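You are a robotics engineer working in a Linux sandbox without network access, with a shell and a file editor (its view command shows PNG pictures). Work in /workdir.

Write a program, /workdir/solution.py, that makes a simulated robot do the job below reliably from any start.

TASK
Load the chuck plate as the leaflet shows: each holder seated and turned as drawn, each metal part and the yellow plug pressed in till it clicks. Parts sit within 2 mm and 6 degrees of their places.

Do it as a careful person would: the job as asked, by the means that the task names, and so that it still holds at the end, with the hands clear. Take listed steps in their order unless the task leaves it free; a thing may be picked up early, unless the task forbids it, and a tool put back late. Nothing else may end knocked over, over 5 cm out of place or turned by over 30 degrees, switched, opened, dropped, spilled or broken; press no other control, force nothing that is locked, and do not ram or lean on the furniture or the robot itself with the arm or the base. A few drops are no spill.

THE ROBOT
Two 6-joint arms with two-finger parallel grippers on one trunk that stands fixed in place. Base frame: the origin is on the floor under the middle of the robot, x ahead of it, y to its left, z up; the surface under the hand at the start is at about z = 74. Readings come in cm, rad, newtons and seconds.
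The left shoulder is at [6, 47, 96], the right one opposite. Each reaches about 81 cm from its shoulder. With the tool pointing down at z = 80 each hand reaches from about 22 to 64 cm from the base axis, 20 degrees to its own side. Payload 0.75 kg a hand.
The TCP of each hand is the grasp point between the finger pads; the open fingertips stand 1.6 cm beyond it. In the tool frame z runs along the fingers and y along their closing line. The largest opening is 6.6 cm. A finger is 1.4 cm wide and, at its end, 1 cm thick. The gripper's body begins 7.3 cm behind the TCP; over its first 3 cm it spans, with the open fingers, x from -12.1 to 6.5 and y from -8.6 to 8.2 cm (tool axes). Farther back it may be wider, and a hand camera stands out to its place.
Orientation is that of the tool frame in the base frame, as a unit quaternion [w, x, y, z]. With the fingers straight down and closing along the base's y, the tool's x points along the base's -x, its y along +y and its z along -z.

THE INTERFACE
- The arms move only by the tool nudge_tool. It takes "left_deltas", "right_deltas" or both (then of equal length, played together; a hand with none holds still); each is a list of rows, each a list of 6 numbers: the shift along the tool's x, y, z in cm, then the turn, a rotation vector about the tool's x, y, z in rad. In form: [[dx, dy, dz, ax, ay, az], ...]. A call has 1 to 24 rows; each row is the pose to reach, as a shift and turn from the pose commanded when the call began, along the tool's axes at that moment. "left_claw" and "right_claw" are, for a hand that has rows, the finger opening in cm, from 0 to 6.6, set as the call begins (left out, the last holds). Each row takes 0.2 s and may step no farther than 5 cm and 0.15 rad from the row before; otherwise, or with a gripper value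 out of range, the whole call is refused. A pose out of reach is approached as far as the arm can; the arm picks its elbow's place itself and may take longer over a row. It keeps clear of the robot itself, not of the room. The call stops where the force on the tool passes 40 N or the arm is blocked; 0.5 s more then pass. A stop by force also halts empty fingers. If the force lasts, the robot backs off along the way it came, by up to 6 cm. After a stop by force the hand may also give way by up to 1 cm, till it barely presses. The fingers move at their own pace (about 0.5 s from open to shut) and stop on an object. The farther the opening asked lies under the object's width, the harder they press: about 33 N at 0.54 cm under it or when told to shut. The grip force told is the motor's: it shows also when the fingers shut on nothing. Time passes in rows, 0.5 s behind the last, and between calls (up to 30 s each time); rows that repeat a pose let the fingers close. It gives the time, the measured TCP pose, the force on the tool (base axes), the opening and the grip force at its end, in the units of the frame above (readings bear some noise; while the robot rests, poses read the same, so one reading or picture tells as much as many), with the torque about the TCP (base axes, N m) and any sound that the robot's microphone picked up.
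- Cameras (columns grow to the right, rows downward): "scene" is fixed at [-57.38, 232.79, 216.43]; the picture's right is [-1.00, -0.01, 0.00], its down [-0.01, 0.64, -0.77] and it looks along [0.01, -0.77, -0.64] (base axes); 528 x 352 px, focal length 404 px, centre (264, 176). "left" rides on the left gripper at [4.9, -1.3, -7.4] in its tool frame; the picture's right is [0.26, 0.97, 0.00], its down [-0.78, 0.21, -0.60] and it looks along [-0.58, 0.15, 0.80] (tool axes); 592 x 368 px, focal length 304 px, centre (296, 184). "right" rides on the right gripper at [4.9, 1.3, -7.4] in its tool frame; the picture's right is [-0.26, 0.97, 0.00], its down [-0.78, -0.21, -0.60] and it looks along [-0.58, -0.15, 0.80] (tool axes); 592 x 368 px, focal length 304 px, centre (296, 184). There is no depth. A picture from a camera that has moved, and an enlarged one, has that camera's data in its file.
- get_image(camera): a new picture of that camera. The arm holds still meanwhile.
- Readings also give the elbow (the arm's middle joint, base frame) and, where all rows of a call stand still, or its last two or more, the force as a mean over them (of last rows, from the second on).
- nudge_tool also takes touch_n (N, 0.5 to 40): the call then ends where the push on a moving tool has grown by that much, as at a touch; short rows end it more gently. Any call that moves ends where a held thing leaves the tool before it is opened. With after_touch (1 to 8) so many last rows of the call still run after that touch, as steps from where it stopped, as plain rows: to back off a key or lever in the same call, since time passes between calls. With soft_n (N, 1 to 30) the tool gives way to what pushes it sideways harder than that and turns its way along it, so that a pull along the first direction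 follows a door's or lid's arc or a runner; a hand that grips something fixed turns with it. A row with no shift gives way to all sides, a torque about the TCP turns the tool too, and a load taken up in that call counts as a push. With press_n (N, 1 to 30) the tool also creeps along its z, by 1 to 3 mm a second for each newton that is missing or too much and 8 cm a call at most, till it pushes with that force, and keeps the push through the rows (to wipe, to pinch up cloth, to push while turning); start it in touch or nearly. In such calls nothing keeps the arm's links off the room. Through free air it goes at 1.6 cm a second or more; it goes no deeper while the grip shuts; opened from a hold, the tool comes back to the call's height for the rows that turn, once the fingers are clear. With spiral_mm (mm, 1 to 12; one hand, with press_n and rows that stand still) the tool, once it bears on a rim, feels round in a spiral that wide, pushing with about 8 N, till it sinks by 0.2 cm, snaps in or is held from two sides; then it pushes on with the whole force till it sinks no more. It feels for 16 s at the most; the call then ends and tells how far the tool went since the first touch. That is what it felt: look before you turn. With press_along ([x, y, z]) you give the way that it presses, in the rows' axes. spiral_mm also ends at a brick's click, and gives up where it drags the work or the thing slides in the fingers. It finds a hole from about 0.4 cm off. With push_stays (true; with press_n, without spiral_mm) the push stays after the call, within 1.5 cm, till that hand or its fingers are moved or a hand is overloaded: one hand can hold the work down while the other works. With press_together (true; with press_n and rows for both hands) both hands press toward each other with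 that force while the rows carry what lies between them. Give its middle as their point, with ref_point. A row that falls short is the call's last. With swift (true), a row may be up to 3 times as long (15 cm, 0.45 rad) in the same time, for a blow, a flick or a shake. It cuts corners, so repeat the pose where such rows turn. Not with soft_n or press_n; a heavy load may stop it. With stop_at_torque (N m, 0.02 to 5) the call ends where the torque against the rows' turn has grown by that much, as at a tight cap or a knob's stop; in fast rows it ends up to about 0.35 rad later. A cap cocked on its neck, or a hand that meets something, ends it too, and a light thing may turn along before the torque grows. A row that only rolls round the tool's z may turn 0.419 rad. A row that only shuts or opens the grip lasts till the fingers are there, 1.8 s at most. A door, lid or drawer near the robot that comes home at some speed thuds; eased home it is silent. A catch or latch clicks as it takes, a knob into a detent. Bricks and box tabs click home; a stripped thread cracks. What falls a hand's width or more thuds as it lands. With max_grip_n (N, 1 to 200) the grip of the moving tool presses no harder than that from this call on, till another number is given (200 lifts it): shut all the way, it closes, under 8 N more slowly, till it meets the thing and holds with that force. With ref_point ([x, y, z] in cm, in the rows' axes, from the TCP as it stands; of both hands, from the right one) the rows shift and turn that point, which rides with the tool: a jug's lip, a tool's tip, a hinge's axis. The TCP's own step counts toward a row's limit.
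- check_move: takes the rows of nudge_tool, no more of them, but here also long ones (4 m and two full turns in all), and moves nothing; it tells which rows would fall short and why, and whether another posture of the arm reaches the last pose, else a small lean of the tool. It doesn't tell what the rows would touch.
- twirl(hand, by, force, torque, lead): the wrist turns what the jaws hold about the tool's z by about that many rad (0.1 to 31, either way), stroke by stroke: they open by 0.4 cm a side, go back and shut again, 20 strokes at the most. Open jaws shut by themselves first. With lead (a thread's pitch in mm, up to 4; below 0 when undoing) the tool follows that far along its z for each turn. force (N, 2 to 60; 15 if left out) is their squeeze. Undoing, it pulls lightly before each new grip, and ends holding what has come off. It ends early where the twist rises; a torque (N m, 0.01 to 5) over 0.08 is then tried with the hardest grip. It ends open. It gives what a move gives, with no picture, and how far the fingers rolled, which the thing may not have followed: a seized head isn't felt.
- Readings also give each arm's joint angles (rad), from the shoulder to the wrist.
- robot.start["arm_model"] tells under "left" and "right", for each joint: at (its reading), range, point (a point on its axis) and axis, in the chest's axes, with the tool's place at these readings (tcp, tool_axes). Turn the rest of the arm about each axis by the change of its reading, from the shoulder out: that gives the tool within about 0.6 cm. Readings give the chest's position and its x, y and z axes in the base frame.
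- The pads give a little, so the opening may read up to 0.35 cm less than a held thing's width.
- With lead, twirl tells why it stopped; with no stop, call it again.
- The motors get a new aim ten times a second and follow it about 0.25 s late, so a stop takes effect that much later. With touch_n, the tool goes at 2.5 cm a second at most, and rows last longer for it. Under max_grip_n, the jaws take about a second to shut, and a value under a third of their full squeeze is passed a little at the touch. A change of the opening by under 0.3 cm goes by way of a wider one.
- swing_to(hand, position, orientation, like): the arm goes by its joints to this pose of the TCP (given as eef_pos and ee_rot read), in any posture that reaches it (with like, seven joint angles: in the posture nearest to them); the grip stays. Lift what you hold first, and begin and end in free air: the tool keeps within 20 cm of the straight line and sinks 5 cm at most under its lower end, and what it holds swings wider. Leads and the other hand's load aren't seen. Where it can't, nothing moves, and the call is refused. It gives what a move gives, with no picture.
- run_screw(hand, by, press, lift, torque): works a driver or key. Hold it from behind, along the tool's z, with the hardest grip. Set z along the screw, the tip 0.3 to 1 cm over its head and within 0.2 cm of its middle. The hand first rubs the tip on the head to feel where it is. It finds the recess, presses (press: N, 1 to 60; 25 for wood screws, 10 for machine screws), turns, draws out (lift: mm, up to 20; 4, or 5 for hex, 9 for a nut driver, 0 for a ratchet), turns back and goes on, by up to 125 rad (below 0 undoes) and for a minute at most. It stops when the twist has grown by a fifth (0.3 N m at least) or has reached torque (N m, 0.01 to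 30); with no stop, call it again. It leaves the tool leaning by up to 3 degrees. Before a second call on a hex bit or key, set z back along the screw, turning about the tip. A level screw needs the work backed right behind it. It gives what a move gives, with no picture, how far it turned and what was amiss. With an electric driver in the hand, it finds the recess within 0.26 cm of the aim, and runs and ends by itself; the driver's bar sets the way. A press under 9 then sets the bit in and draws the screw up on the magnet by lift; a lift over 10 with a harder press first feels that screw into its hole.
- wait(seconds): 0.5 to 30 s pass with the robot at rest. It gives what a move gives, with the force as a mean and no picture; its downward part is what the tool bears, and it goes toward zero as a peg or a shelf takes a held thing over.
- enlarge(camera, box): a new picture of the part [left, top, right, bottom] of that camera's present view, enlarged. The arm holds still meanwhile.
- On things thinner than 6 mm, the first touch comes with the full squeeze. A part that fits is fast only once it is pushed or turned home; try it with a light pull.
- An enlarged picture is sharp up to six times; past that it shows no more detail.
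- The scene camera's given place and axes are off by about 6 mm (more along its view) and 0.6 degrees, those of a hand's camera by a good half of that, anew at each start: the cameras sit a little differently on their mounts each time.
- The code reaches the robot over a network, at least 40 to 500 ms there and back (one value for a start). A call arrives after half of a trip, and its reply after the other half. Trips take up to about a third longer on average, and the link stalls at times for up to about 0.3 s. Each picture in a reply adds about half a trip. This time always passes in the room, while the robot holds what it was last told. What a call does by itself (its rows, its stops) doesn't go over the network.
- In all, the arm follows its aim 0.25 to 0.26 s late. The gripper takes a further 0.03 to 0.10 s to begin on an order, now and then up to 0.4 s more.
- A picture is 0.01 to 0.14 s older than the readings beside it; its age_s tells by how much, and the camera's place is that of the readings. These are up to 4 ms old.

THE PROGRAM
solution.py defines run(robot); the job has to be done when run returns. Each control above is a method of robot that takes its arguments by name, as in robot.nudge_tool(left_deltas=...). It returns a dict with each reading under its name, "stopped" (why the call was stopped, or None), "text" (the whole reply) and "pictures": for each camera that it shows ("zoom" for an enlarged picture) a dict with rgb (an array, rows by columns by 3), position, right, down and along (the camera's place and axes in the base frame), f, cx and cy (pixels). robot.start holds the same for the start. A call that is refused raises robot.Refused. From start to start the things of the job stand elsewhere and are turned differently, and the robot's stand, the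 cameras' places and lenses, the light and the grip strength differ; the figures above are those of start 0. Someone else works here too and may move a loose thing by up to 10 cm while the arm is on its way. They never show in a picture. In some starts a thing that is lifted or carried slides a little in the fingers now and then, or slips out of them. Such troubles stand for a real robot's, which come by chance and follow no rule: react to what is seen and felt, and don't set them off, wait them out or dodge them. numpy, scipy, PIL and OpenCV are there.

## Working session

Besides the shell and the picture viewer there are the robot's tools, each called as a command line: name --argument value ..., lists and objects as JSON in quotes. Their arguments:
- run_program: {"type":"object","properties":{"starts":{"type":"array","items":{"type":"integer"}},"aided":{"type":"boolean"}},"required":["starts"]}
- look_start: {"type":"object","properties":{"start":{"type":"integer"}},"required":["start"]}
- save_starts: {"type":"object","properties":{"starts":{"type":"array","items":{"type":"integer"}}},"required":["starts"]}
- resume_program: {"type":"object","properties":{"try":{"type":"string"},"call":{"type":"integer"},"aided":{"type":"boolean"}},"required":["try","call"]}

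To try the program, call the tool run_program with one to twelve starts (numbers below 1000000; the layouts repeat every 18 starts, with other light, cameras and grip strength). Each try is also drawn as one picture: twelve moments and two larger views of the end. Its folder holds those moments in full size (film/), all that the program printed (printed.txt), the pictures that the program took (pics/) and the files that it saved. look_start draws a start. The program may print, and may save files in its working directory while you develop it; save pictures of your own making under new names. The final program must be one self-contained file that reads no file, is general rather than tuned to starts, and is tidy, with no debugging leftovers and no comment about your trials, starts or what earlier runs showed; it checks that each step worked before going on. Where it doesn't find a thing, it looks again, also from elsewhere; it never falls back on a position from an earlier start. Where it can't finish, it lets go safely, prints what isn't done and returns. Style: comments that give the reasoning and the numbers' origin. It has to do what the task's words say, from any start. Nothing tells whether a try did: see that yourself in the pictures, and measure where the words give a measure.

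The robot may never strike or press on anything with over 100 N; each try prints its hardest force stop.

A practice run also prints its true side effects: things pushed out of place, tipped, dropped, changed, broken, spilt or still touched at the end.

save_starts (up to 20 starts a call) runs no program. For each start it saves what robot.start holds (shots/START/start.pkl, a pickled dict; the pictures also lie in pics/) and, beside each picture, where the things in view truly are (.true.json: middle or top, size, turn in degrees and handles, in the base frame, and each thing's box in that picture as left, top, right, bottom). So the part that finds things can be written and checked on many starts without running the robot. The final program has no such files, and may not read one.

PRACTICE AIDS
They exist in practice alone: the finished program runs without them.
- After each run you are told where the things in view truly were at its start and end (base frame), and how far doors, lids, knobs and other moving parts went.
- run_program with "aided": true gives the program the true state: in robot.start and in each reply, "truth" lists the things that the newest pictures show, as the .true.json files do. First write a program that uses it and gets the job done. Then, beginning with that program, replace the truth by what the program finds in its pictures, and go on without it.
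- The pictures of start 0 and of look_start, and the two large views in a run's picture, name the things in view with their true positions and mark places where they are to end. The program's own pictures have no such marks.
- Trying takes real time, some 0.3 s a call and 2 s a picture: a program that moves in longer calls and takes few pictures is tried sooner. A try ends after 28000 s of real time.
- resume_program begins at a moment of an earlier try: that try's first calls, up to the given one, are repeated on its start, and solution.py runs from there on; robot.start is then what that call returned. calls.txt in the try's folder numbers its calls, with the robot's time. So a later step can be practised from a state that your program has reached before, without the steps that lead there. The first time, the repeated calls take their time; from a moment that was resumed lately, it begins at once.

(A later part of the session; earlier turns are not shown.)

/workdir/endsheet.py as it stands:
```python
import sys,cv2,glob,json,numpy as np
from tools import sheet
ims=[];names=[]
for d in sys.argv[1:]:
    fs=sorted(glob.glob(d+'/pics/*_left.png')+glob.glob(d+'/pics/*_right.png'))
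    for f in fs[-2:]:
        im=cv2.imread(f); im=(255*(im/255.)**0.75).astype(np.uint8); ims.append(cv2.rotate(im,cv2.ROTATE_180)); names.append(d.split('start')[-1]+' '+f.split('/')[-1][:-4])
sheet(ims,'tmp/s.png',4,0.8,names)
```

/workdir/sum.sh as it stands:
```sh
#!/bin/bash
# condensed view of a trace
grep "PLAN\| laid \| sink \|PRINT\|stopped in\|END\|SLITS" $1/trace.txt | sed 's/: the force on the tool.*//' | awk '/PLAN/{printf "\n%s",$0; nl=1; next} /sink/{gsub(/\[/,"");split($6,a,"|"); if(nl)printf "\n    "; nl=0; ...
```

run_program --starts '[94,98,99,100,102,106,96]'

```text
start 94: the program ran to its end; ended at 826 s after 337 calls; force stops 0; side effects: none; picture: runs/037_start94/film.png
truly, at the start (base frame, cm): sprung holder middle [59.5, 17.4, 79.0], turned 55.0 degrees; sprung holder middle [59.2, 28.5, 79.0], turned -79.0 degrees; sprung holder middle [50.7, 9.0, 80.0], turned -151.0 degrees; slit block middle [40.9, -13.2, 80.1], turned -163.0 degrees; brass comb middle [46.5, -3.7, 78.3], turned -23.0 degrees; dovetail punch middle [61.3, 6.5, 77.8], turned -158.0 degrees; blanking plug middle [55.2, -16.1, 77.0], turned 84.0 degrees; chuck plate middle [35.7, 15.0, 77.9], turned -90.0 degrees; blue parts case middle [34.0, -36.0, 74.8], turned -8.0 degrees; chuck kit board middle [42.0, 13.0, 76.9], turned -90.0 degrees
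truly, at the end (base frame, cm): sprung holder middle [36.5, 1.5, 80.8], turned 0.0 degrees; sprung holder middle [36.5, 28.5, 80.8], turned 0.0 degrees; sprung holder middle [36.5, 19.5, 80.8], turned -90.0 degrees; slit block middle [36.5, 28.5, 88.5], turned 0.0 degrees; brass comb middle [36.5, 19.5, 86.7], turned 90.0 degrees; dovetail punch middle [36.5, 1.5, 87.2], turned -180.0 degrees; blanking plug middle [36.5, 10.5, 80.5], turned 95.0 degrees; brown mailer left inner wall middle [38.1, -47.6, 74.1], turned to 0.0 degrees (shut 90.0, open 0.0); brown mailer left wall top middle [38.1, -50.7, 74.1], turned to 0.0 degrees (shut 90.0, open 0.0); blue parts case middle [34.0, -36.0, 74.8], turned -8.0 degrees; brown mailer left front ear middle [30.1, -55.0, 74.1], turned to -0.0 degrees (shut 90.0, open 0.0); brown mailer left outer wall middle [38.1, -54.0, 74.1], turned to -0.0 degrees (shut 90.0, open 0.0); brown mailer left back ear middle [46.1, -54.9, 74.1], turned to 0.0 degrees (shut 90.0, open 0.0); red parts case middle [48.0, -35.5, 74.8], turned 7.0 degrees; brown mailer front wall middle [30.0, -66.0, 74.1], turned to -0.0 degrees (shut 90.0, open 0.0); brown mailer middle [38.1, -66.0, 74.1], turned -90.0 degrees
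truly, parts that move: brown mailer left inner wall turns from 90 (shut) to 0 (open) degrees: 0 at the start, 0 to 0 on the way, 0 at the end; brown mailer left wall top turns from 90 (shut) to 0 (open) degrees: 0 at the start, 0 to 0 on the way, 0 at the end; brown mailer left front ear turns from 90 (shut) to 0 (open) degrees: -0 at the start, -0 to -0 on the way, -0 at the end; brown mailer left outer wall turns from 90 (shut) to 0 (open) degrees: -0 at the start, -0 to -0 on the way, -0 at the end; brown mailer left back ear turns from 90 (shut) to 0 (open) degrees: 0 at the start, 0 to 0 on the way, 0 at the end; brown mailer front wall turns from 90 (shut) to 0 (open) degrees: -0 at the start, -0 to -0 on the way, -0 at the end; brown mailer left lid wing turns from 90 (shut) to 0 (open) degrees: 0 at the start, 0 to 0 on the way, 0 at the end; brown mailer back wall turns from 90 (shut) to 0 (open) degrees: -0 at the start, -0 to -0 on the way, -0 at the end
things have moved near the brass comb
things have moved near the plug
The chuck plate is loaded.

start 98: the program ran to its end; ended at 973 s after 397 calls; force stops 0; side effects: none; picture: runs/037_start98/film.png
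truly, at the start (base frame, cm): sprung holder middle [55.6, 24.4, 79.0], turned 41.0 degrees; sprung holder middle [45.5, -1.0, 80.0], turned 177.0 degrees; sprung holder middle [58.7, -4.1, 79.0], turned 176.0 degrees; slit block middle [40.1, -40.7, 79.1], turned 151.0 degrees; brass comb middle [46.1, -9.4, 78.3], turned 85.0 degrees; dovetail punch middle [48.1, -35.7, 78.8], turned 23.0 degrees; blanking plug middle [60.7, -21.1, 76.0], turned -101.0 degrees; chuck plate middle [35.7, -5.0, 77.9], turned -90.0 degrees; chuck kit board middle [42.0, -7.0, 76.9], turned -90.0 degrees
truly, at the end (base frame, cm): sprung holder middle [36.5, 8.5, 80.8], turned 0.0 degrees; sprung holder middle [36.5, -18.5, 80.8], turned 180.0 degrees; sprung holder middle [36.5, -0.5, 80.8], turned -90.0 degrees; slit block middle [36.5, 8.5, 88.5], turned -180.0 degrees; brass comb middle [36.5, -0.5, 86.7], turned 90.0 degrees; dovetail punch middle [36.5, -18.5, 87.2], turned 0.0 degrees; blanking plug middle [36.5, -9.5, 80.4], turned 133.0 degrees; blue parts case middle [34.0, -56.0, 74.8], turned -8.0 degrees; red parts case middle [48.0, -55.5, 74.8], turned 7.0 degrees; brown mailer left inner wall middle [38.1, -67.6, 74.1], turned to 0.0 degrees (shut 90.0, open 0.0); brown mailer left wall top middle [38.1, -70.7, 74.1], turned to 0.0 degrees (shut 90.0, open 0.0); brown mailer left front ear middle [30.1, -75.0, 74.1], turned to -0.0 degrees (shut 90.0, open 0.0); brown mailer left outer wall middle [38.1, -74.0, 74.1], turned to -0.0 degrees (shut 90.0, open 0.0)
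truly, parts that move: brown mailer left inner wall turns from 90 (shut) to 0 (open) degrees: 0 at the start, 0 to 0 on the way, 0 at the end; brown mailer left outer wall turns from 90 (shut) to 0 (open) degrees: -0 at the start, -0 to -0 on the way, -0 at the end; brown mailer left wall top turns from 90 (shut) to 0 (open) degrees: 0 at the start, 0 to 0 on the way, 0 at the end; brown mailer left front ear turns from 90 (shut) to 0 (open) degrees: -0 at the start, -0 to -0 on the way, -0 at the end; brown mailer front wall turns from 90 (shut) to 0 (open) degrees: -0 at the start, -0 to -0 on the way, -0 at the end; brown mailer back wall turns from 90 (shut) to 0 (open) degrees: -0 at the start, -0 to -0 on the way, -0 at the end; brown mailer lid turns from 90 (shut) to 0 (open) degrees: -0 at the start, -0 to -0 on the way, -0 at the end; brown mailer left back ear turns from 90 (shut) to 0 (open) degrees: 0 at the start, 0 to 0 on the way, 0 at the end
the slit block slipped out of the fingers
the plug has not gone home
The chuck plate is loaded.

start 99: the program ran to its end; ended at 779 s after 342 calls; force stops 0; side effects: none; picture: runs/037_start99/film.png
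truly, at the start (base frame, cm): sprung holder middle [45.8, 15.2, 80.0], turned 91.0 degrees; sprung holder middle [59.9, 17.0, 79.0], turned -138.0 degrees; sprung holder middle [59.5, 3.2, 79.0], turned 70.0 degrees; slit block middle [66.1, -8.8, 76.4], turned -68.0 degrees; brass comb middle [44.0, -35.9, 75.3], turned 88.0 degrees; dovetail punch middle [48.4, -22.6, 78.8], turned 18.0 degrees; red parts case middle [48.0, -50.5, 74.8], turned 7.0 degrees; blue parts case middle [34.0, -51.0, 74.8], turned -8.0 degrees; chuck plate middle [35.7, 0.0, 77.9], turned -90.0 degrees; chuck kit board middle [42.0, -2.0, 76.9], turned -90.0 degrees; brown mailer left inner wall middle [38.1, -62.6, 74.1], turned to 0.0 degrees (shut 90.0, open 0.0); brown mailer left wall top middle [38.1, -65.8, 74.1], turned to 0.0 degrees (shut 90.0, open 0.0)
truly, at the end (base frame, cm): sprung holder middle [36.5, 13.5, 80.8], turned 1.0 degrees; sprung holder middle [36.5, 4.5, 80.8], turned -90.0 degrees; sprung holder middle [36.5, -13.5, 80.8], turned 0.0 degrees; slit block middle [36.5, 13.5, 88.5], turned 1.0 degrees; brass comb middle [36.5, 4.5, 86.7], turned -90.0 degrees; dovetail punch middle [36.5, -13.5, 87.2], turned 0.0 degrees; blanking plug middle [36.5, -4.5, 80.4], turned 116.0 degrees; blue parts case middle [34.0, -51.0, 74.8], turned -8.0 degrees; red parts case middle [48.0, -50.5, 74.8], turned 7.0 degrees; brown mailer left inner wall middle [38.1, -62.6, 74.1], turned to 0.0 degrees (shut 90.0, open 0.0); brown mailer left wall top middle [38.1, -65.8, 74.1], turned to 0.0 degrees (shut 90.0, open 0.0); brown mailer left outer wall middle [38.1, -69.0, 74.1], turned to -0.0 degrees (shut 90.0, open 0.0); brown mailer left front ear middle [30.1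, -70.0, 74.1], turned to -0.0 degrees (shut 90.0, open 0.0); brown mailer left back ear middle [46.1, -70.0, 74.1], turned to 0.0 degrees (shut 90.0, open 0.0)
truly, parts that move: brown mailer left inner wall turns from 90 (shut) to 0 (open) degrees: 0 at the start, 0 to 0 on the way, 0 at the end; brown mailer left wall top turns from 90 (shut) to 0 (open) degrees: 0 at the start, 0 to 0 on the way, 0 at the end; brown mailer left outer wall turns from 90 (shut) to 0 (open) degrees: -0 at the start, -0 to -0 on the way, -0 at the end; brown mailer left front ear turns from 90 (shut) to 0 (open) degrees: -0 at the start, -0 to -0 on the way, -0 at the end; brown mailer left back ear turns from 90 (shut) to 0 (open) degrees: 0 at the start, 0 to 0 on the way, 0 at the end; brown mailer left lid wing turns from 90 (shut) to 0 (open) degrees: 0 at the start, 0 to 0 on the way, 0 at the end; brown mailer front wall turns from 90 (shut) to 0 (open) degrees: -0 at the start, -0 to -0 on the way, -0 at the end; brown mailer back wall turns from 90 (shut) to 0 (open) degrees: -0 at the start, -0 to -0 on the way, -0 at the end
the slit block has slid in the fingers
The chuck plate is loaded.

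start 100: the program ran to its end; ended at 737 s after 320 calls; force stops 0; side effects: none; picture: runs/037_start100/film.png
truly, at the start (base frame, cm): sprung holder middle [58.4, 22.3, 79.0], turned 65.0 degrees; sprung holder middle [49.5, 3.9, 79.0], turned 180.0 degrees; sprung holder middle [65.2, -29.1, 79.0], turned -132.0 degrees; slit block middle [52.0, -34.7, 80.1], turned -124.0 degrees; brass comb middle [67.1, -21.5, 75.3], turned -174.0 degrees; dovetail punch middle [32.5, -40.9, 78.8], turned -58.0 degrees; blanking plug middle [38.4, -31.9, 77.0], turned 109.0 degrees; chuck plate middle [40.7, -10.0, 77.9], turned -90.0 degrees; chuck kit board middle [47.0, -12.0, 76.9], turned -90.0 degrees; blue parts case middle [39.0, -61.0, 74.8], turned -8.0 degrees
truly, at the end (base frame, cm): sprung holder middle [41.5, 3.5, 80.8], turned 0.0 degrees; sprung holder middle [41.5, -5.5, 80.8], turned -90.0 degrees; sprung holder middle [41.5, -23.5, 80.8], turned 180.0 degrees; slit block middle [41.5, 3.5, 88.5], turned 180.0 degrees; brass comb middle [41.5, -5.5, 86.7], turned -90.0 degrees; dovetail punch middle [41.5, -23.5, 87.2], turned 0.0 degrees; blanking plug middle [41.5, -14.5, 80.4], turned -92.0 degrees; blue parts case middle [39.0, -61.0, 74.8], turned -8.0 degrees; red parts case middle [53.0, -60.5, 74.8], turned 7.0 degrees; brown mailer left inner wall middle [43.1, -72.6, 74.1], turned to 0.0 degrees (shut 90.0, open 0.0)
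truly, parts that move: brown mailer left inner wall turns from 90 (shut) to 0 (open) degrees: 0 at the start, 0 to 0 on the way, 0 at the end; brown mailer left wall top turns from 90 (shut) to 0 (open) degrees: 0 at the start, 0 to 0 on the way, 0 at the end; brown mailer left outer wall turns from 90 (shut) to 0 (open) degrees: -0 at the start, -0 to -0 on the way, -0 at the end; brown mailer left front ear turns from 90 (shut) to 0 (open) degrees: -0 at the start, -0 to -0 on the way, -0 at the end; brown mailer left back ear turns from 90 (shut) to 0 (open) degrees: 0 at the start, 0 to 0 on the way, 0 at the end; brown mailer left lid wing turns from 90 (shut) to 0 (open) degrees: 0 at the start, 0 to 0 on the way, 0 at the end; brown mailer tuck flap turns from 90 (shut) to 0 (open) degrees: -0 at the start, -0 to -0 on the way, -0 at the end; brown mailer back wall turns from 90 (shut) to 0 (open) degrees: -0 at the start, -0 to -0 on the way, -0 at the end
The chuck plate is loaded.

start 102: the program ran to its end; ended at 1033 s after 403 calls; force stops 0; side effects: none; picture: runs/037_start102/film.png
truly, at the start (base frame, cm): sprung holder middle [54.8, 26.4, 79.0], turned 12.0 degrees; sprung holder middle [46.4, 25.0, 79.0], turned 115.0 degrees; sprung holder middle [60.4, 14.0, 79.0], turned 127.0 degrees; slit block middle [43.6, -31.1, 80.1], turned -131.0 degrees; brass comb middle [60.9, -11.5, 75.3], turned -70.0 degrees; dovetail punch middle [52.8, -26.9, 78.8], turned 79.0 degrees; blanking plug middle [34.5, -27.3, 77.0], turned -32.0 degrees; chuck plate middle [35.7, -5.0, 77.9], turned -90.0 degrees; chuck kit board middle [42.0, -7.0, 76.9], turned -90.0 degrees
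truly, at the end (base frame, cm): sprung holder middle [36.5, -0.5, 80.8], turned 90.0 degrees; sprung holder middle [36.4, 8.5, 80.8], turned 0.0 degrees; sprung holder middle [36.5, -18.5, 80.8], turned 180.0 degrees; slit block middle [36.4, 8.5, 88.5], turned -180.0 degrees; brass comb middle [36.5, -0.5, 86.7], turned 90.0 degrees; dovetail punch middle [36.5, -18.5, 87.2], turned 179.0 degrees; blanking plug middle [36.5, -9.5, 80.4], turned -136.0 degrees; blue parts case middle [34.0, -56.0, 74.8], turned -8.0 degrees; red parts case middle [48.0, -55.5, 74.8], turned 7.0 degrees; brown mailer left inner wall middle [38.1, -67.6, 74.1], turned to 0.0 degrees (shut 90.0, open 0.0); brown mailer left wall top middle [38.1, -70.8, 74.1], turned to 0.0 degrees (shut 90.0, open 0.0); brown mailer left outer wall middle [38.1, -74.0, 74.1], turned to -0.0 degrees (shut 90.0, open 0.0); brown mailer left front ear middle [30.1, -75.0, 74.1], turned to -0.0 degrees (shut 90.0, open 0.0)
truly, parts that move: brown mailer left inner wall turns from 90 (shut) to 0 (open) degrees: 0 at the start, 0 to 0 on the way, 0 at the end; brown mailer left outer wall turns from 90 (shut) to 0 (open) degrees: -0 at the start, -0 to -0 on the way, -0 at the end; brown mailer left wall top turns from 90 (shut) to 0 (open) degrees: 0 at the start, 0 to 0 on the way, 0 at the end; brown mailer left front ear turns from 90 (shut) to 0 (open) degrees: -0 at the start, -0 to -0 on the way, -0 at the end; brown mailer left lid wing turns from 90 (shut) to 0 (open) degrees: 0 at the start, 0 to 0 on the way, 0 at the end
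the holder has slid in the fingers
the right arm: stopped in row 7 (right hand): the held thing left the tool; the commanded pose is now the measured one
the brass comb has not gone home
The chuck plate is loaded.

start 106: the program ran to its end; ended at 1357 s after 464 calls; force stops 0; side effects: none; picture: runs/037_start106/film.png
truly, at the start (base frame, cm): sprung holder middle [63.9, 4.4, 76.8], turned 88.0 degrees; sprung holder middle [64.3, -4.6, 76.5], turned 135.0 degrees; sprung holder middle [53.0, 20.3, 79.0], turned -12.0 degrees; slit block middle [50.4, -38.6, 80.1], turned 93.0 degrees; brass comb middle [61.6, -14.8, 75.3], turned -35.0 degrees; dovetail punch middle [43.5, -36.5, 78.8], turned -126.0 degrees; blanking plug middle [48.1, -20.8, 77.0], turned -102.0 degrees; chuck plate middle [35.7, -10.0, 77.9], turned -90.0 degrees; chuck kit board middle [42.0, -12.0, 76.9], turned -90.0 degrees
truly, at the end (base frame, cm): sprung holder middle [36.5, -5.5, 80.8], turned -90.0 degrees; sprung holder middle [36.5, -23.5, 80.8], turned -180.0 degrees; sprung holder middle [36.5, 3.5, 80.8], turned 0.0 degrees; slit block middle [36.5, 3.5, 88.5], turned 0.0 degrees; brass comb middle [36.5, -5.5, 86.7], turned 90.0 degrees; dovetail punch middle [36.5, -23.5, 87.2], turned 0.0 degrees; blanking plug middle [36.5, -14.5, 80.4], turned 128.0 degrees; blue parts case middle [34.0, -61.0, 74.8], turned -8.0 degrees; red parts case middle [48.0, -60.5, 74.8], turned 7.0 degrees; brown mailer left inner wall middle [38.1, -72.6, 74.1], turned to 0.0 degrees (shut 90.0, open 0.0)
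truly, parts that move: brown mailer left inner wall turns from 90 (shut) to 0 (open) degrees: 0 at the start, 0 to 0 on the way, 0 at the end; brown mailer left outer wall turns from 90 (shut) to 0 (open) degrees: -0 at the start, -0 to -0 on the way, -0 at the end; brown mailer left front ear turns from 90 (shut) to 0 (open) degrees: -0 at the start, -0 to -0 on the way, -0 at the end; brown mailer left lid wing turns from 90 (shut) to 0 (open) degrees: 0 at the start, 0 to 0 on the way, 0 at the end; brown mailer front wall turns from 90 (shut) to 0 (open) degrees: -0 at the start, -0 to -0 on the way, -0 at the end; brown mailer lid turns from 90 (shut) to 0 (open) degrees: -0 at the start, -0 to -0 on the way, -0 at the end; brown mailer left back ear turns from 90 (shut) to 0 (open) degrees: 0 at the start, 0 to 0 on the way, 0 at the end; brown mailer left wall top turns from 90 (shut) to 0 (open) degrees: 0 at the start, 0 to 0 on the way, 0 at the end
the holder is not where it was
things have moved near the brass comb
things have moved near the brass comb
The chuck plate is loaded.

start 96: the program ran to its end; ended at 1310 s after 480 calls; force stops 0; side effects: none; picture: runs/037_start96/film.png
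truly, at the start (base frame, cm): sprung holder middle [50.6, 7.3, 80.0], turned 180.0 degrees; sprung holder middle [65.7, 32.7, 79.0], turned -89.0 degrees; sprung holder middle [68.2, 12.1, 76.5], turned 151.0 degrees; slit block middle [49.5, -14.9, 80.1], turned 89.0 degrees; brass comb middle [32.7, -18.2, 78.3], turned -118.0 degrees; dovetail punch middle [54.0, -21.6, 78.8], turned -111.0 degrees; chuck plate middle [40.7, 10.0, 77.9], turned -90.0 degrees; brown mailer front wall middle [35.0, -71.0, 74.1], turned to -0.0 degrees (shut 90.0, open 0.0); chuck kit board middle [47.0, 8.0, 76.9], turned -90.0 degrees; brown mailer right front ear middle [35.1, -82.0, 74.1], turned to -0.0 degrees (shut 90.0, open 0.0); brown mailer middle [43.1, -71.0, 74.1], turned -90.0 degrees; brown mailer left front ear middle [35.1, -60.0, 74.1], turned to -0.0 degrees (shut 90.0, open 0.0); brown mailer right outer wall middle [43.1, -83.0, 74.1], turned to -0.0 degrees (shut 90.0, open 0.0); brown mailer left outer wall middle [43.1, -59.0, 74.1], turned to -0.0 degrees (shut 90.0, open 0.0); brown mailer right wall top middle [43.1, -86.2, 74.1], turned to 0.0 degrees (shut 90.0, open 0.0); brown mailer back wall middle [51.3, -71.0, 74.1], turned to -0.0 degrees (shut 90.0, open 0.0)
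truly, at the end (base frame, cm): sprung holder middle [41.5, 14.5, 80.8], turned -90.0 degrees; sprung holder middle [41.5, 23.5, 80.8], turned 180.0 degrees; sprung holder middle [41.5, -3.5, 80.8], turned -180.0 degrees; slit block middle [41.5, 23.5, 88.5], turned 180.0 degrees; brass comb middle [41.5, 14.5, 86.7], turned 90.0 degrees; dovetail punch middle [41.5, -3.5, 87.2], turned -180.0 degrees; blanking plug middle [41.5, 5.5, 80.4], turned -97.0 degrees; blue parts case middle [39.0, -41.0, 74.8], turned -8.0 degrees; brown mailer left inner wall middle [43.1, -52.6, 74.1], turned to 0.0 degrees (shut 90.0, open 0.0); brown mailer left front ear middle [35.1, -60.0, 74.1], turned to -0.0 degrees (shut 90.0, open 0.0); brown mailer left wall top middle [43.1, -55.8, 74.1], turned to 0.0 degrees (shut 90.0, open 0.0); brown mailer left outer wall middle [43.1, -59.0, 74.1], turned to -0.0 degrees (shut 90.0, open 0.0); red parts case middle [53.0, -40.5, 74.8], turned 7.0 degrees; brown mailer left back ear middle [51.1, -60.0, 74.1], turned to 0.0 degrees (shut 90.0, open 0.0); brown mailer front wall middle [35.0, -71.0, 74.1], turned to -0.0 degrees (shut 90.0, open 0.0); brown mailer middle [43.1, -71.0, 74.1], turned -90.0 degrees
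truly, parts that move: brown mailer front wall turns from 90 (shut) to 0 (open) degrees: -0 at the start, -0 to -0 on the way, -0 at the end; brown mailer right front ear turns from 90 (shut) to 0 (open) degrees: -0 at the start, -0 to -0 on the way, -0 at the end; brown mailer left front ear turns from 90 (shut) to 0 (open) degrees: -0 at the start, -0 to -0 on the way, -0 at the end; brown mailer right outer wall turns from 90 (shut) to 0 (open) degrees: -0 at the start, -0 to -0 on the way, -0 at the end; brown mailer left outer wall turns from 90 (shut) to 0 (open) degrees: -0 at the start, -0 to -0 on the way, -0 at the end; brown mailer right wall top turns from 90 (shut) to 0 (open) degrees: 0 at the start, 0 to 0 on the way, 0 at the end; brown mailer back wall turns from 90 (shut) to 0 (open) degrees: -0 at the start, -0 to -0 on the way, -0 at the end; brown mailer left inner wall turns from 90 (shut) to 0 (open) degrees: 0 at the start, 0 to 0 on the way, 0 at the end
the holder has slid in the fingers
the holder slipped out of the fingers
The chuck plate is loaded.
```

```bash
cd /workdir && for s in 98 102; do echo "== $s"; ./sum.sh runs/037_start$s; done
```

```text
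== 98

   #37 SLITS [ 0.13 13.29] calls 0 z -1.0>1.0
#37 PLAN lder 4.3 [l5.0 0>0 b0.87>0.78 e1.11>1.42@1,14]
#47 PLAN lder 5.6 [l5.0 HELD[-0.   0.   2.9] 1>0 b0.86>0.77 e1.05>1.43@1,14]
    0:4.7 0:4.2 0:3.6 0:3.2 0:2.7 0:2.2 0:1.6 0:1.0 0:0.4 0:0.0 0:0.0 4:0.0 8:0.0 
#70 PLAN lder 5.4 [r5.0 30>30 b0.91>0.61 e1.14>2.02@1,-14]
    0:4.5 0:4.0 0:3.5 0:2.9 0:2.4 0:1.9 0:1.5 0:1.0 0:0.5 0:0.0 0:0.0 4:0.0 8:0.0 
#107 PLAN lder 23.9 [r5.6 MK[-0.9  0.   2.1] 47>47 b0.98>0.80 e0.96>1.58@1,4U; l5.0 10>10 b0.88>0.88 e1.06>1.06@1,4]
#117 PLAN lder 15.2 [r5.6 HELD[-1.1 -0.1  2.4] 48>55 b0.99>0.91 e0.77>1.38@16,4U; l5.0 30>30 b0.96>0.85 e0.96>1.29@1,4]
    0:4.7 0:4.5 0:4.0 0:3.7 0:3.3 0:2.8 0:2.3 0:2.3 3:1.8 0:1.5 0:1.1 0:0.7 0:0.3 0:0.2 4:-0.1 4:-0.1 8:-0.1 
#145 PLAN lder 7.9 [l5.0 30>30 b0.96>0.85 e0.93>1.29@1,4]
    0:4.5 0:4.0 0:3.6 0:3.2 0:2.8 0:2.4 0:2.0 0:1.5 0:1.0 0:0.5 0:0.1 0:0.0 4:0.0 8:0.0 
#182 PLAN comb 7.5 [r4.9 10>10 b1.02>1.01 e1.17>1.08@1,4]
    0:2.5 0:2.0 0:1.5 0:1.1 0:0.6 0:0.1 0:0.1 4:0.1 8:0.1 12:-0.0 
#214 PLAN lock 6.1 [r2.5 30>30 b0.52>0.94 e2.28>0.95@1,14]
   #222 PRINT the slit block slipped out of the fingers
   #223   TEXT stopped in row 1 (right hand): the held thing left the tool; the commanded pose is now the measured one
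   #266 SLITS [23.5   0.02] calls 0 z 1.0>1.0
#266 PLAN lock 6.1 [r2.5 30>30 b0.51>0.94 e2.29>0.95@1,14]
    0:2.5 0:1.8 0:1.1 0:1.0 3:0.5 3:-0.0 
#299 PLAN unch 4.1 [r4.9 1>0 b0.82>0.75 e1.66>1.69@1,-14]
    0:2.5 0:2.1 0:1.6 0:1.2 0:0.7 0:0.2 0:0.1 0:0.1 4:0.1 8:-0.0 
#328 PLAN plug 12.3 [r2.2 11>10 b0.80>0.67 e0.77>1.34@1,-4]
#338 PLAN plug 10.4 [r2.2 HELD[0.3 0.2 1.2] 5>7 b0.81>0.69 e0.52>1.23@1,-4]
    0:1.6 0:1.1 0:0.6 0:0.2 0:0.0 4:0.0 8:-0.0 12:0.0 16:0.0 20:0.0 24:0.0 28:0.0 0:0.1 4:0.1 8:0.1 12:0.1 16:0.1 20:0.1 24:0.1 28:0.1 
   #370 PRINT the plug has not gone home
#370 PLAN plug 8.0 [r2.2 1>0 b0.65>0.65 e1.42>1.41@1,-4]
    0:0.1 4:0.1 8:-0.0 
   #397 PRINT The chuck plate is loaded.
   #397 END cpu 296 MB 346

== 102

   #39 SLITS [37.6   0.26] calls 0 z 1.0>1.0
#39 PLAN lder 4.2 [l5.0 0>0 b0.74>0.79 e1.59>1.40@1,14]
    0:4.5 0:4.1 0:3.6 0:3.0 0:2.5 0:1.9 0:1.5 0:1.0 0:0.4 0:0.2 4:0.2 8:0.2 
#74 PLAN lder 4.5 [l5.0 10>10 b0.83>0.89 e1.31>1.03@1,4]
    0:4.5 0:3.7 0:3.1 0:2.3 0:1.7 0:1.1 0:0.5 0:0.1 0:0.1 4:0.1 8:0.1 
#108 PLAN lder 14.7 [l5.6 30>30 b0.93>0.96 e1.11>0.98@16,4U; r5.0 30>30 b0.94>0.74 e1.09>1.43@1,-14]
    0:4.2 0:3.6 0:3.1 0:2.6 0:2.3 0:2.1 0:1.9 0:1.9 3:1.7 0:1.2 0:0.8 0:0.5 0:0.5 4:0.4 8:0.4 0:0.4 4:0.4 8:0.4 
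   #144 PRINT the holder has slid in the fingers
#144 PLAN lder 18.4 [l5.6 HELD[ 0.1 -0.2  2.3] 25>21 b0.97>0.89 e0.77>1.21@16,14U; r5.0 50>50 b1.01>0.57 e0.92>2.19@1,-14]
    0:4.7 0:4.2 0:3.8 0:3.4 0:3.0 0:2.5 0:2.0 0:1.5 0:0.9 0:0.5 0:0.1 0:0.1 4:0.1 8:0.1 
#171 PLAN lder 13.3 [r5.0 51>50 b1.00>0.57 e0.94>2.19@1,-14]
    0:4.7 0:4.2 0:3.6 0:3.2 0:2.6 0:2.1 0:1.8 0:1.3 0:0.7 0:0.3 0:0.1 4:0.0 8:0.0 
#207 PLAN comb 33.5 [r4.9 DRAG[-0.7  0.   0.5] 17>17 b0.81>0.80 e0.61>0.69@30,-22L; r4.9 40>50 b1.09>0.88 e1.06>1.75@1,4]
   #215   TEXT stopped in row 7 (right hand): the held thing left the tool; the commanded pose is now the measured one
   #215 PRINT the right arm: stopped in row 7 (right hand): the held thing left the tool; the commanded pose is now the measured one
   #220 PRINT the brass comb has not gone home
#220 PLAN comb 54.8 [r4.9 DRAG[-0.7  0.  -1. ] 27>27 b0.81>0.75 e0.68>1.17@29,-21L; r4.9 40>50 b1.09>0.88 e0.99>1.75@1,4]
#233 PLAN unch 4.8 [r2.5 0>0 b0.93>0.48 e1.33>2.40@-6,-29]
    0:0.1 0:0.0 4:0.0 8:0.0 
#261 PLAN comb 29.7 [r4.9 MK[-0.3  0.  -0.2] 34>29 b1.09>0.97 e1.14>1.18@18,-26L; r4.9 40>50 b0.94>0.88 e1.35>1.75@1,4]
#273 PLAN comb 10.8 [r4.9 HELD[-0.4  0.1  0.1] 31>62 b1.12>0.87 e0.71>1.86@1,4]
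    0:2.3 0:1.7 0:1.0 0:0.5 0:0.1 0:0.1 4:0.0 8:-0.0 12:-0.1 
#298 PLAN lock 5.4 [r2.5 30>30 b0.71>0.92 e1.58>1.03@1,14]
    0:2.4 0:1.8 0:1.1 0:1.0 3:0.9 7:0.1 7:0.0 
#326 PLAN unch 4.3 [r4.9 0>0 b0.48>0.73 e2.39>1.74@1,-14]
    0:2.6 0:2.0 0:1.5 0:1.0 0:0.6 0:0.1 0:0.1 4:0.1 8:0.0 
#357 PLAN plug 12.2 [r2.2 40>40 b0.45>0.57 e2.20>1.85@1,-4]
    0:1.8 0:1.5 0:1.5 3:1.4 3:1.1 0:0.7 0:0.3 0:0.1 0:0.1 4:-0.1 4:-0.0 8:-0.1 12:-0.2 16:-0.2 
   #403 PRINT The chuck plate is loaded.
   #403 END cpu 209 MB 362
```

```bash
cd /workdir && for s in 106 96; do echo "== $s"; ./sum.sh runs/037_start$s; done; grep -h "SLITS\|END" runs/037*/trace.txt
```

```text
== 106

   #37 SLITS [52.34  0.42] calls 0 z 1.0>1.0
#69 PLAN lder 4.4 [l5.0 10>10 b0.88>0.83 e1.09>1.29@1,14]
    0:4.2 0:3.5 0:2.8 0:2.2 0:1.6 0:0.8 0:0.1 0:0.0 4:0.0 8:0.0 
#101 PLAN lder 54.2 [l1.6 DRAG[ 0.   0.  -2.9] 34>34 b0.83>0.67 e0.62>1.56@25,32L; l5.0 31>30 b0.93>0.77 e1.16>1.40@0,25L; l5.0 30>60 b0.66>0.85 e1.93>1.42@16,22U; l5.6 20>20 b0.88>0.93 e1.21>0.98@1,4]
   #106 PRINT the holder is not where it was
#119 PLAN lder 53.3 [l1.6 DRAG[ 0.   0.  -2.6] 36>36 b0.83>0.73 e0.63>1.32@28,29L; l5.0 41>40 b0.98>0.69 e0.90>1.97@3,25L; l5.0 20>70 b0.85>0.85 e1.06>1.43@16,22U; l5.6 20>20 b0.88>0.93 e1.21>0.98@1,4]
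#133 PLAN lder 33.4 [l5.0 MK[0.  0.2 1.8] 35>34 b0.98>0.68 e0.99>2.01@3,25L; l5.0 20>70 b0.86>0.85 e1.06>1.43@16,22U; l5.6 20>20 b0.88>0.93 e1.21>0.98@1,4]
#143 PLAN lder 27.9 [l5.0 HELD[-0.  -0.   1.9] 30>33 b0.99>0.78 e0.74>1.36@0,25L; l5.0 30>60 b0.66>0.85 e1.93>1.42@16,22U; l5.6 20>20 b0.88>0.93 e1.21>0.98@1,4]
   #156 laid -0.04
#160 PLAN lder 18.2 [l5.0 29>60 b0.67>0.85 e1.91>1.42@16,22U; l5.6 20>20 b0.88>0.93 e1.21>0.98@1,4]
    0:4.7 0:4.2 0:3.8 0:3.2 0:2.8 0:2.1 0:1.6 0:0.9 0:0.7 0:0.0 0:0.1 4:-0.0 8:0.0 
#199 PLAN lder 5.7 [l5.6 20>20 b0.88>0.93 e1.20>0.98@1,4]
    0:3.9 0:3.2 0:2.6 0:1.8 0:1.1 0:0.3 0:0.0 0:0.0 4:-0.0 8:0.0 
#233 PLAN comb 19.8 [r4.9 DRAG[-0.7  0.  -0.2] 19>19 b0.80>0.73 e0.76>1.19@27,-20L; r4.9 20>20 b1.06>0.86 e1.16>1.55@12,-20]
   #238 PRINT things have moved near the brass comb
#238 PLAN comb 18.8 [r4.9 DRAG[-0.7  0.  -0.2] 21>21 b0.78>0.72 e0.87>1.27@27,-20L; r4.9 21>20 b1.06>0.86 e1.17>1.55@12,-20]
   #240 PRINT things have moved near the brass comb
#240 PLAN lder 38.7 [r5.5 DRAG[-1.9 -2.   2.2] 41>41 b0.81>0.80 e0.86>0.73@24,-4L; r5.6 30>30 b0.97>0.86 e0.93>1.15@18,-17L; r5.6 40>50 b0.85>0.76 e1.24>1.26@1,-14]
#253 PLAN lder 24.0 [r5.6 30>30 b0.97>0.86 e0.92>1.15@18,-17L; r5.6 40>50 b0.84>0.76 e1.24>1.26@1,-14]
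   #277 laid 0.02
#281 PLAN lder 8.6 [r5.6 40>50 b0.84>0.76 e1.24>1.26@1,-14]
    0:4.4 0:3.8 0:3.3 0:2.8 0:2.3 0:1.7 0:1.2 0:0.7 0:0.0 0:-0.1 4:-0.1 8:-0.1 
#314 PLAN comb 24.2 [r4.9 DRAG[-0.7  0.  -1.8] 8>8 b0.78>0.78 e0.82>0.77@28,-30L; r4.9 29>60 b1.04>0.81 e1.09>1.96@1,4]
#329 PLAN comb 13.8 [r4.9 39>50 b1.03>0.82 e1.16>1.89@1,4]
    0:2.5 0:2.2 0:1.8 0:1.2 0:0.7 0:0.1 0:0.1 4:0.1 8:0.1 12:-0.1 
#364 PLAN lock 4.8 [r2.5 20>20 b0.80>0.88 e1.24>1.09@1,14]
    0:2.2 0:1.5 0:0.9 0:0.2 0:0.1 
#394 PLAN unch 4.1 [r2.5 1>0 b0.71>0.67 e1.93>1.88@1,-14]
    0:2.6 0:2.1 0:1.5 0:1.0 0:0.4 0:0.1 0:0.1 4:0.0 
#422 PLAN plug 6.6 [r2.2 1>0 b0.67>0.59 e1.39>1.65@1,-4]
    0:1.9 0:1.3 0:0.8 0:0.2 0:-0.0 0:-0.0 4:-0.0 8:-0.0 12:-0.1 16:-0.1 20:-0.2 
   #464 PRINT The chuck plate is loaded.
   #464 END cpu 497 MB 426

== 96

   #44 SLITS [160.31   0.24] calls 0 z 1.0>1.0
#44 PLAN lder 4.8 [l5.0 20>20 b0.92>0.63 e1.09>1.92@1,14]
   #58 PRINT the holder has slid in the fingers
#58 PLAN lder 4.7 [l5.0 HELD[-0.  -0.1  2.8] 20>21 b0.60>0.62 e1.83>1.92@1,14]
    0:4.5 0:3.9 0:3.4 0:2.8 0:2.3 0:1.8 0:1.2 0:0.6 0:0.1 0:0.0 4:0.0 8:0.0 
#78 PLAN lder 4.9 [l5.0 20>20 b0.91>0.71 e1.04>1.74@1,4]
    0:4.5 0:4.0 0:3.5 0:2.9 0:2.5 0:2.0 0:1.5 0:1.0 0:0.5 0:-0.0 0:0.0 4:-0.0 8:-0.1 
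#114 PLAN lder 45.3 [l1.6 DRAG[ 0.   0.  -2.9] 30>30 b0.82>0.71 e0.71>1.38@28,26L; l5.6 30>30 b0.96>0.61 e0.99>1.86@-3,25L; l5.6 30>60 b0.46>0.74 e2.46>1.82@16,22U; l5.0 20>20 b0.79>0.93 e1.50>0.96@1,-14]
#128 PLAN lder 28.5 [l5.6 32>30 b0.96>0.61 e1.05>1.86@-3,25L; l5.6 30>60 b0.46>0.74 e2.46>1.82@16,22U; l5.0 20>20 b0.79>0.93 e1.50>0.96@1,-14]
   #151 laid 0.12
#155 PLAN lder 14.1 [l5.6 30>60 b0.45>0.74 e2.47>1.82@16,22U; l5.0 20>20 b0.79>0.93 e1.50>0.96@1,-14]
    0:4.6 0:4.1 0:3.8 0:3.4 0:3.0 0:2.6 0:2.1 0:1.6 0:1.1 0:0.7 0:0.2 0:0.1 4:0.0 8:-0.0 
#191 PLAN lder 5.1 [l5.0 20>20 b0.79>0.93 e1.50>0.96@1,-14]
   #200   TEXT stopped in row 13 (left hand): the held thing left the tool; the commanded pose is now the measured one
   #200 PRINT the holder slipped out of the fingers
#244 PLAN lder 5.1 [l5.0 20>20 b0.79>0.93 e1.50>0.96@1,-14]
    0:4.6 0:4.1 0:3.4 0:2.9 0:2.2 0:1.7 0:1.3 0:0.8 0:0.1 0:0.1 4:0.1 8:0.1 
#277 PLAN comb 16.3 [r2.5 0>0 b0.72>0.83 e1.92>1.67@-6,-23U; l4.9 40>40 b1.12>0.78 e1.10>1.86@1,4]
    0:0.2 0:-0.0 0:-0.0 4:0.0 8:0.0 
#305 PLAN lock 19.3 [r2.5 20>20 b0.82>0.95 e1.46>0.88@9,-14U; l2.5 50>50 b0.98>0.58 e0.97>2.03@1,14]
    0:0.1 0:0.3 4:0.1 4:0.1 8:0.1 
#335 PLAN comb 11.1 [l4.9 40>40 b1.12>0.78 e1.10>1.86@1,4]
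    0:2.7 0:2.1 0:1.6 0:1.1 0:0.7 0:0.2 0:0.2 4:0.2 8:0.1 
#375 PLAN lock 10.3 [l2.5 50>50 b0.98>0.58 e0.98>2.03@1,14]
    0:2.4 0:1.9 0:1.4 0:0.7 0:0.2 0:0.1 4:0.1 8:0.0 
#405 PLAN unch 5.8 [r4.9 30>30 b0.92>0.95 e1.55>1.34@1,-14]
    0:2.6 0:2.1 0:1.6 0:1.2 0:0.7 0:0.2 0:0.2 4:0.1 8:0.1 12:0.1 
#438 PLAN plug 11.6 [r2.2 40>40 b0.71>0.79 e1.40>0.90@1,-4]
    0:2.0 0:1.6 0:1.2 0:1.0 0:0.8 0:0.4 0:0.3 4:0.2 
   #480 PRINT The chuck plate is loaded.
   #480 END cpu 354 MB 359

#41 SLITS [ 0.27 45.12] calls 0 z -1.0>1.0
#320 END cpu 210 MB 370
#39 SLITS [37.6   0.26] calls 0 z 1.0>1.0
#403 END cpu 209 MB 362
#37 SLITS [52.34  0.42] calls 0 z 1.0>1.0
#464 END cpu 497 MB 426
#34 SLITS [0.26 8.97] calls 0 z -1.0>1.0
#337 END cpu 182 MB 412
#44 SLITS [160.31   0.24] calls 0 z 1.0>1.0
#480 END cpu 354 MB 359
#37 SLITS [ 0.13 13.29] calls 0 z -1.0>1.0
#266 SLITS [23.5   0.02] calls 0 z 1.0>1.0
#397 END cpu 296 MB 346
#38 SLITS [27.58  0.07] calls 0 z 0.0>0.0
#342 END cpu 176 MB 312
```

```bash
cd /workdir && python endsheet.py runs/037_start94 runs/037_start98 runs/037_start102 runs/037_start106 && sed -n 215,351p src/b_shapes.py
```

```text
# The loose things have their origin in the middle of their outer box and z up as they are fitted.
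# Their x is the way across the holder's slot, y the way along it.

def holder_shape():
    shape = Shape(0.22)
    shape.solid(box(2.48, 2.48, (0.12, 2.6)))
    for jaw, cheek in zip(half_turned(box((1.33, 2.48), 2.48, (2.6, 4.98))),
                          half_turned(box(2.0, (2.48, 2.8), (1.24, 3.76)))):
        shape.solid(jaw)
        shape.solid(cheek)
    for side in (-1, 1):
        shape.edge(*box((2.48 * side,) * 2, 2.48, (2.6, 2.6))[[0, 2]], side * EX, side * EX)
        for other in (-1, 1):
            for radius in (0.375, 0.19):                                        # brass rings
                shape.disc(np.array([2.53 * side, 1.3 * other, 3.95]), side * EX, radius, 10)
            shape.disc(np.array([1.2 * other, 2.83 * side, 1.93]), side * EY, 0.28, 8)
    for feet in (box((1.72, 2.48), (1.72, 2.48), (-0.56, 0.12)),
                 box((1.86, 2.48), (0.31, 0.95), (-0.42, 0.12)),
                 box((1.86, 2.48), (-0.95, -0.31), (-0.42, 0.12))):
        for foot in quarter_turned(feet):
            shape.solid(foot)
    shape.lathe((0.79, 0.12), (0.79, -1.86))                                    # spigot
    shape.lathe((0.51, -1.86), (0.51, -2.65))
    shape.lathe((0.85, -2.65), (0.85, -3.2), (0.41, -4.08))
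    shape.lathe((0.41, -4.08), (0.6, -4.65), (0.46, -5.0))
    return shape.finish()


PART_X, PART_Y = 1.275, 2.45                # half sizes, the same for all three parts
SLIT_PITCH = 0.885                          # of the rows of slits in the block's upper half


def slit_block_shape():
    shape = Shape(0.22)
    shape.solid(box(PART_X, PART_Y, 5.1))
    return shape.finish()


def comb_shape():
    shape = Shape(0.22)
    shape.solid(box(PART_X, PART_Y, (-3.3, 1.3)))
    for y in np.linspace(-1, 1, 4) * (PART_Y - 0.35):
        shape.solid(box(PART_X, (y - 0.35, y + 0.35), (1.3, 3.3)))
    return shape.finish()


def punch_shape():
    shape = Shape(0.22)
    shape.solid(box(PART_X, PART_Y, (-3.8, 0.98)))
    shape.solid(box(PART_X, 0.8, (0.98, 1.85)))
    shape.solid(np.vstack([box(PART_X, 0.8, (1.85, 1.85)), box(PART_X, 1.6, (3.8, 3.8))]))
    return shape.finish()


def plug_shape():
    shape = Shape(0.22)
    shape.lathe((1.11, 0), (1.11, 1.9), (1.01, 2.0))
    shape.lathe((1.51, -0.32), (1.51, 0))
    shape.lathe((0.89, -2.0), (0.89, -0.32))
    return shape.finish()


def yellow(colour):
    red, green, blue = colour
    return 0.95 * green < red < 1.6 * green and blue < 0.68 * green


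def grey(colour):
    return np.ptp(colour) < 10 + 0.3 * max(colour)


def black(colour):
    return grey(colour) and max(colour) < 70


PAD = 0.9                   # the middle of the finger pads lies this far beyond the TCP
RIM = 0.6                   # and keeps this far from the edges of what it grips


def faces(axis, width, *spans):
    """A pair of opposite faces, and the box in which the middle between the pads may lie."""
    corners = box(*spans)
    return axis, width, corners.min(0), corners.max(0)


def part_faces(low, high):
    spans = PART_X - RIM, PART_Y - RIM, (low + RIM, high - RIM)
    return [faces(EX, 2 * PART_X, 0, *spans[1:]), faces(EY, 2 * PART_Y, spans[0], 0, spans[2])]


class Kind:
    """A kind of loose thing, and the regular grasps on it: poses of the tool in the thing's frame.

    The pads meet on the thing's axis at `height`: near the centre of its mass, yet so high that
    the fingertips stay clear of whatever it is fitted into.  They close across the upright ones of
    its `faces`, and the fingers may lean about their closing line.  The weight, in N, is what the
    arm's sag under the thing amounts to.
    """

    def __init__(self, name, count, shape, coloured, weight, centre, height, faces):
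        self.name, self.count, self.shape, self.coloured = name, count, shape, coloured
        self.weight, self.centre, self.faces = weight, centre * EZ, faces
        self.skin, self.foot = skin(shape.pieces, 0.8), -shape.corners[:, 2].min()
        sides = [(np.arctan2(axis[1], axis[0]) + half * np.pi, width)
                 for axis, width, low, high in faces for half in (0.5, 1.5)
                 if axis[2] == 0 and low[2] <= height <= high[2]]
        (spins, widths), leans = np.transpose(sides), np.arange(-160, 161, 10) * DEG
        axes = about(EZ, spins)[:, None] @ about(EY, np.pi + leans)
        self.grasps = drawn_back(pose(height * EZ, axes.reshape(-1, 3, 3)), PAD)
        self.widths = np.repeat(widths, len(leans))


HOLDER = Kind('holder', 3, holder_shape(), grey, 3.3, 2.0, 2.2, [
    faces(EX, 4.96, 0, 1.8, (0.7, 4.3)), faces(EY, 5.6, 1.4, 0, (1.8, 3.2)),
    *[faces(EZ, 5.45, (x, x), 2.0, (2.25, 2.25)) for x in (-1.95, 1.95)],       # jaw and feet
    *[faces(axis, 1.58, 0, 0, (-2.9, -1.2)) for axis in ring(1, 0, 8)[:4]]])    # spigot
SLIT_BLOCK = Kind('slit block', 1, slit_block_shape(), grey, 3.4, 0, 0.8, part_faces(-5.1, 5.1))
COMB = Kind('brass comb', 1, comb_shape(), yellow, 6.1, -0.35, 0.6, part_faces(-3.3, 2.6))
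PUNCH = Kind('dovetail punch', 1, punch_shape(), black, 5.8, -0.4, 0.1, part_faces(-3.8, 0.98))
PLUG = Kind('plug', 1, plug_shape(), yellow, 0.2, 0, 1.5, [
    faces(axis, 2.22, 0, 0, (1.0, 1.6)) for axis in ring(1, 0, 12)[:6]])
KINDS = PLUG, COMB, PUNCH, HOLDER, SLIT_BLOCK       # those easiest to tell come first
SEATS = {HOLDER: 0.6, PLUG: 0.32}                   # their origins' heights over a bore's rim
SLOT_FLOOR, SLOT_RIM = 2.6, 4.98                    # in a holder's frame


def in_holder(kind, holder_pose):
    return holder_pose @ pose((SLOT_FLOOR + kind.foot) * EZ)


class Body:
    """A shape at a pose."""

    def __init__(self, shape, at, kind=None):
        self.shape, self.pose, self.kind = shape, at, kind
```

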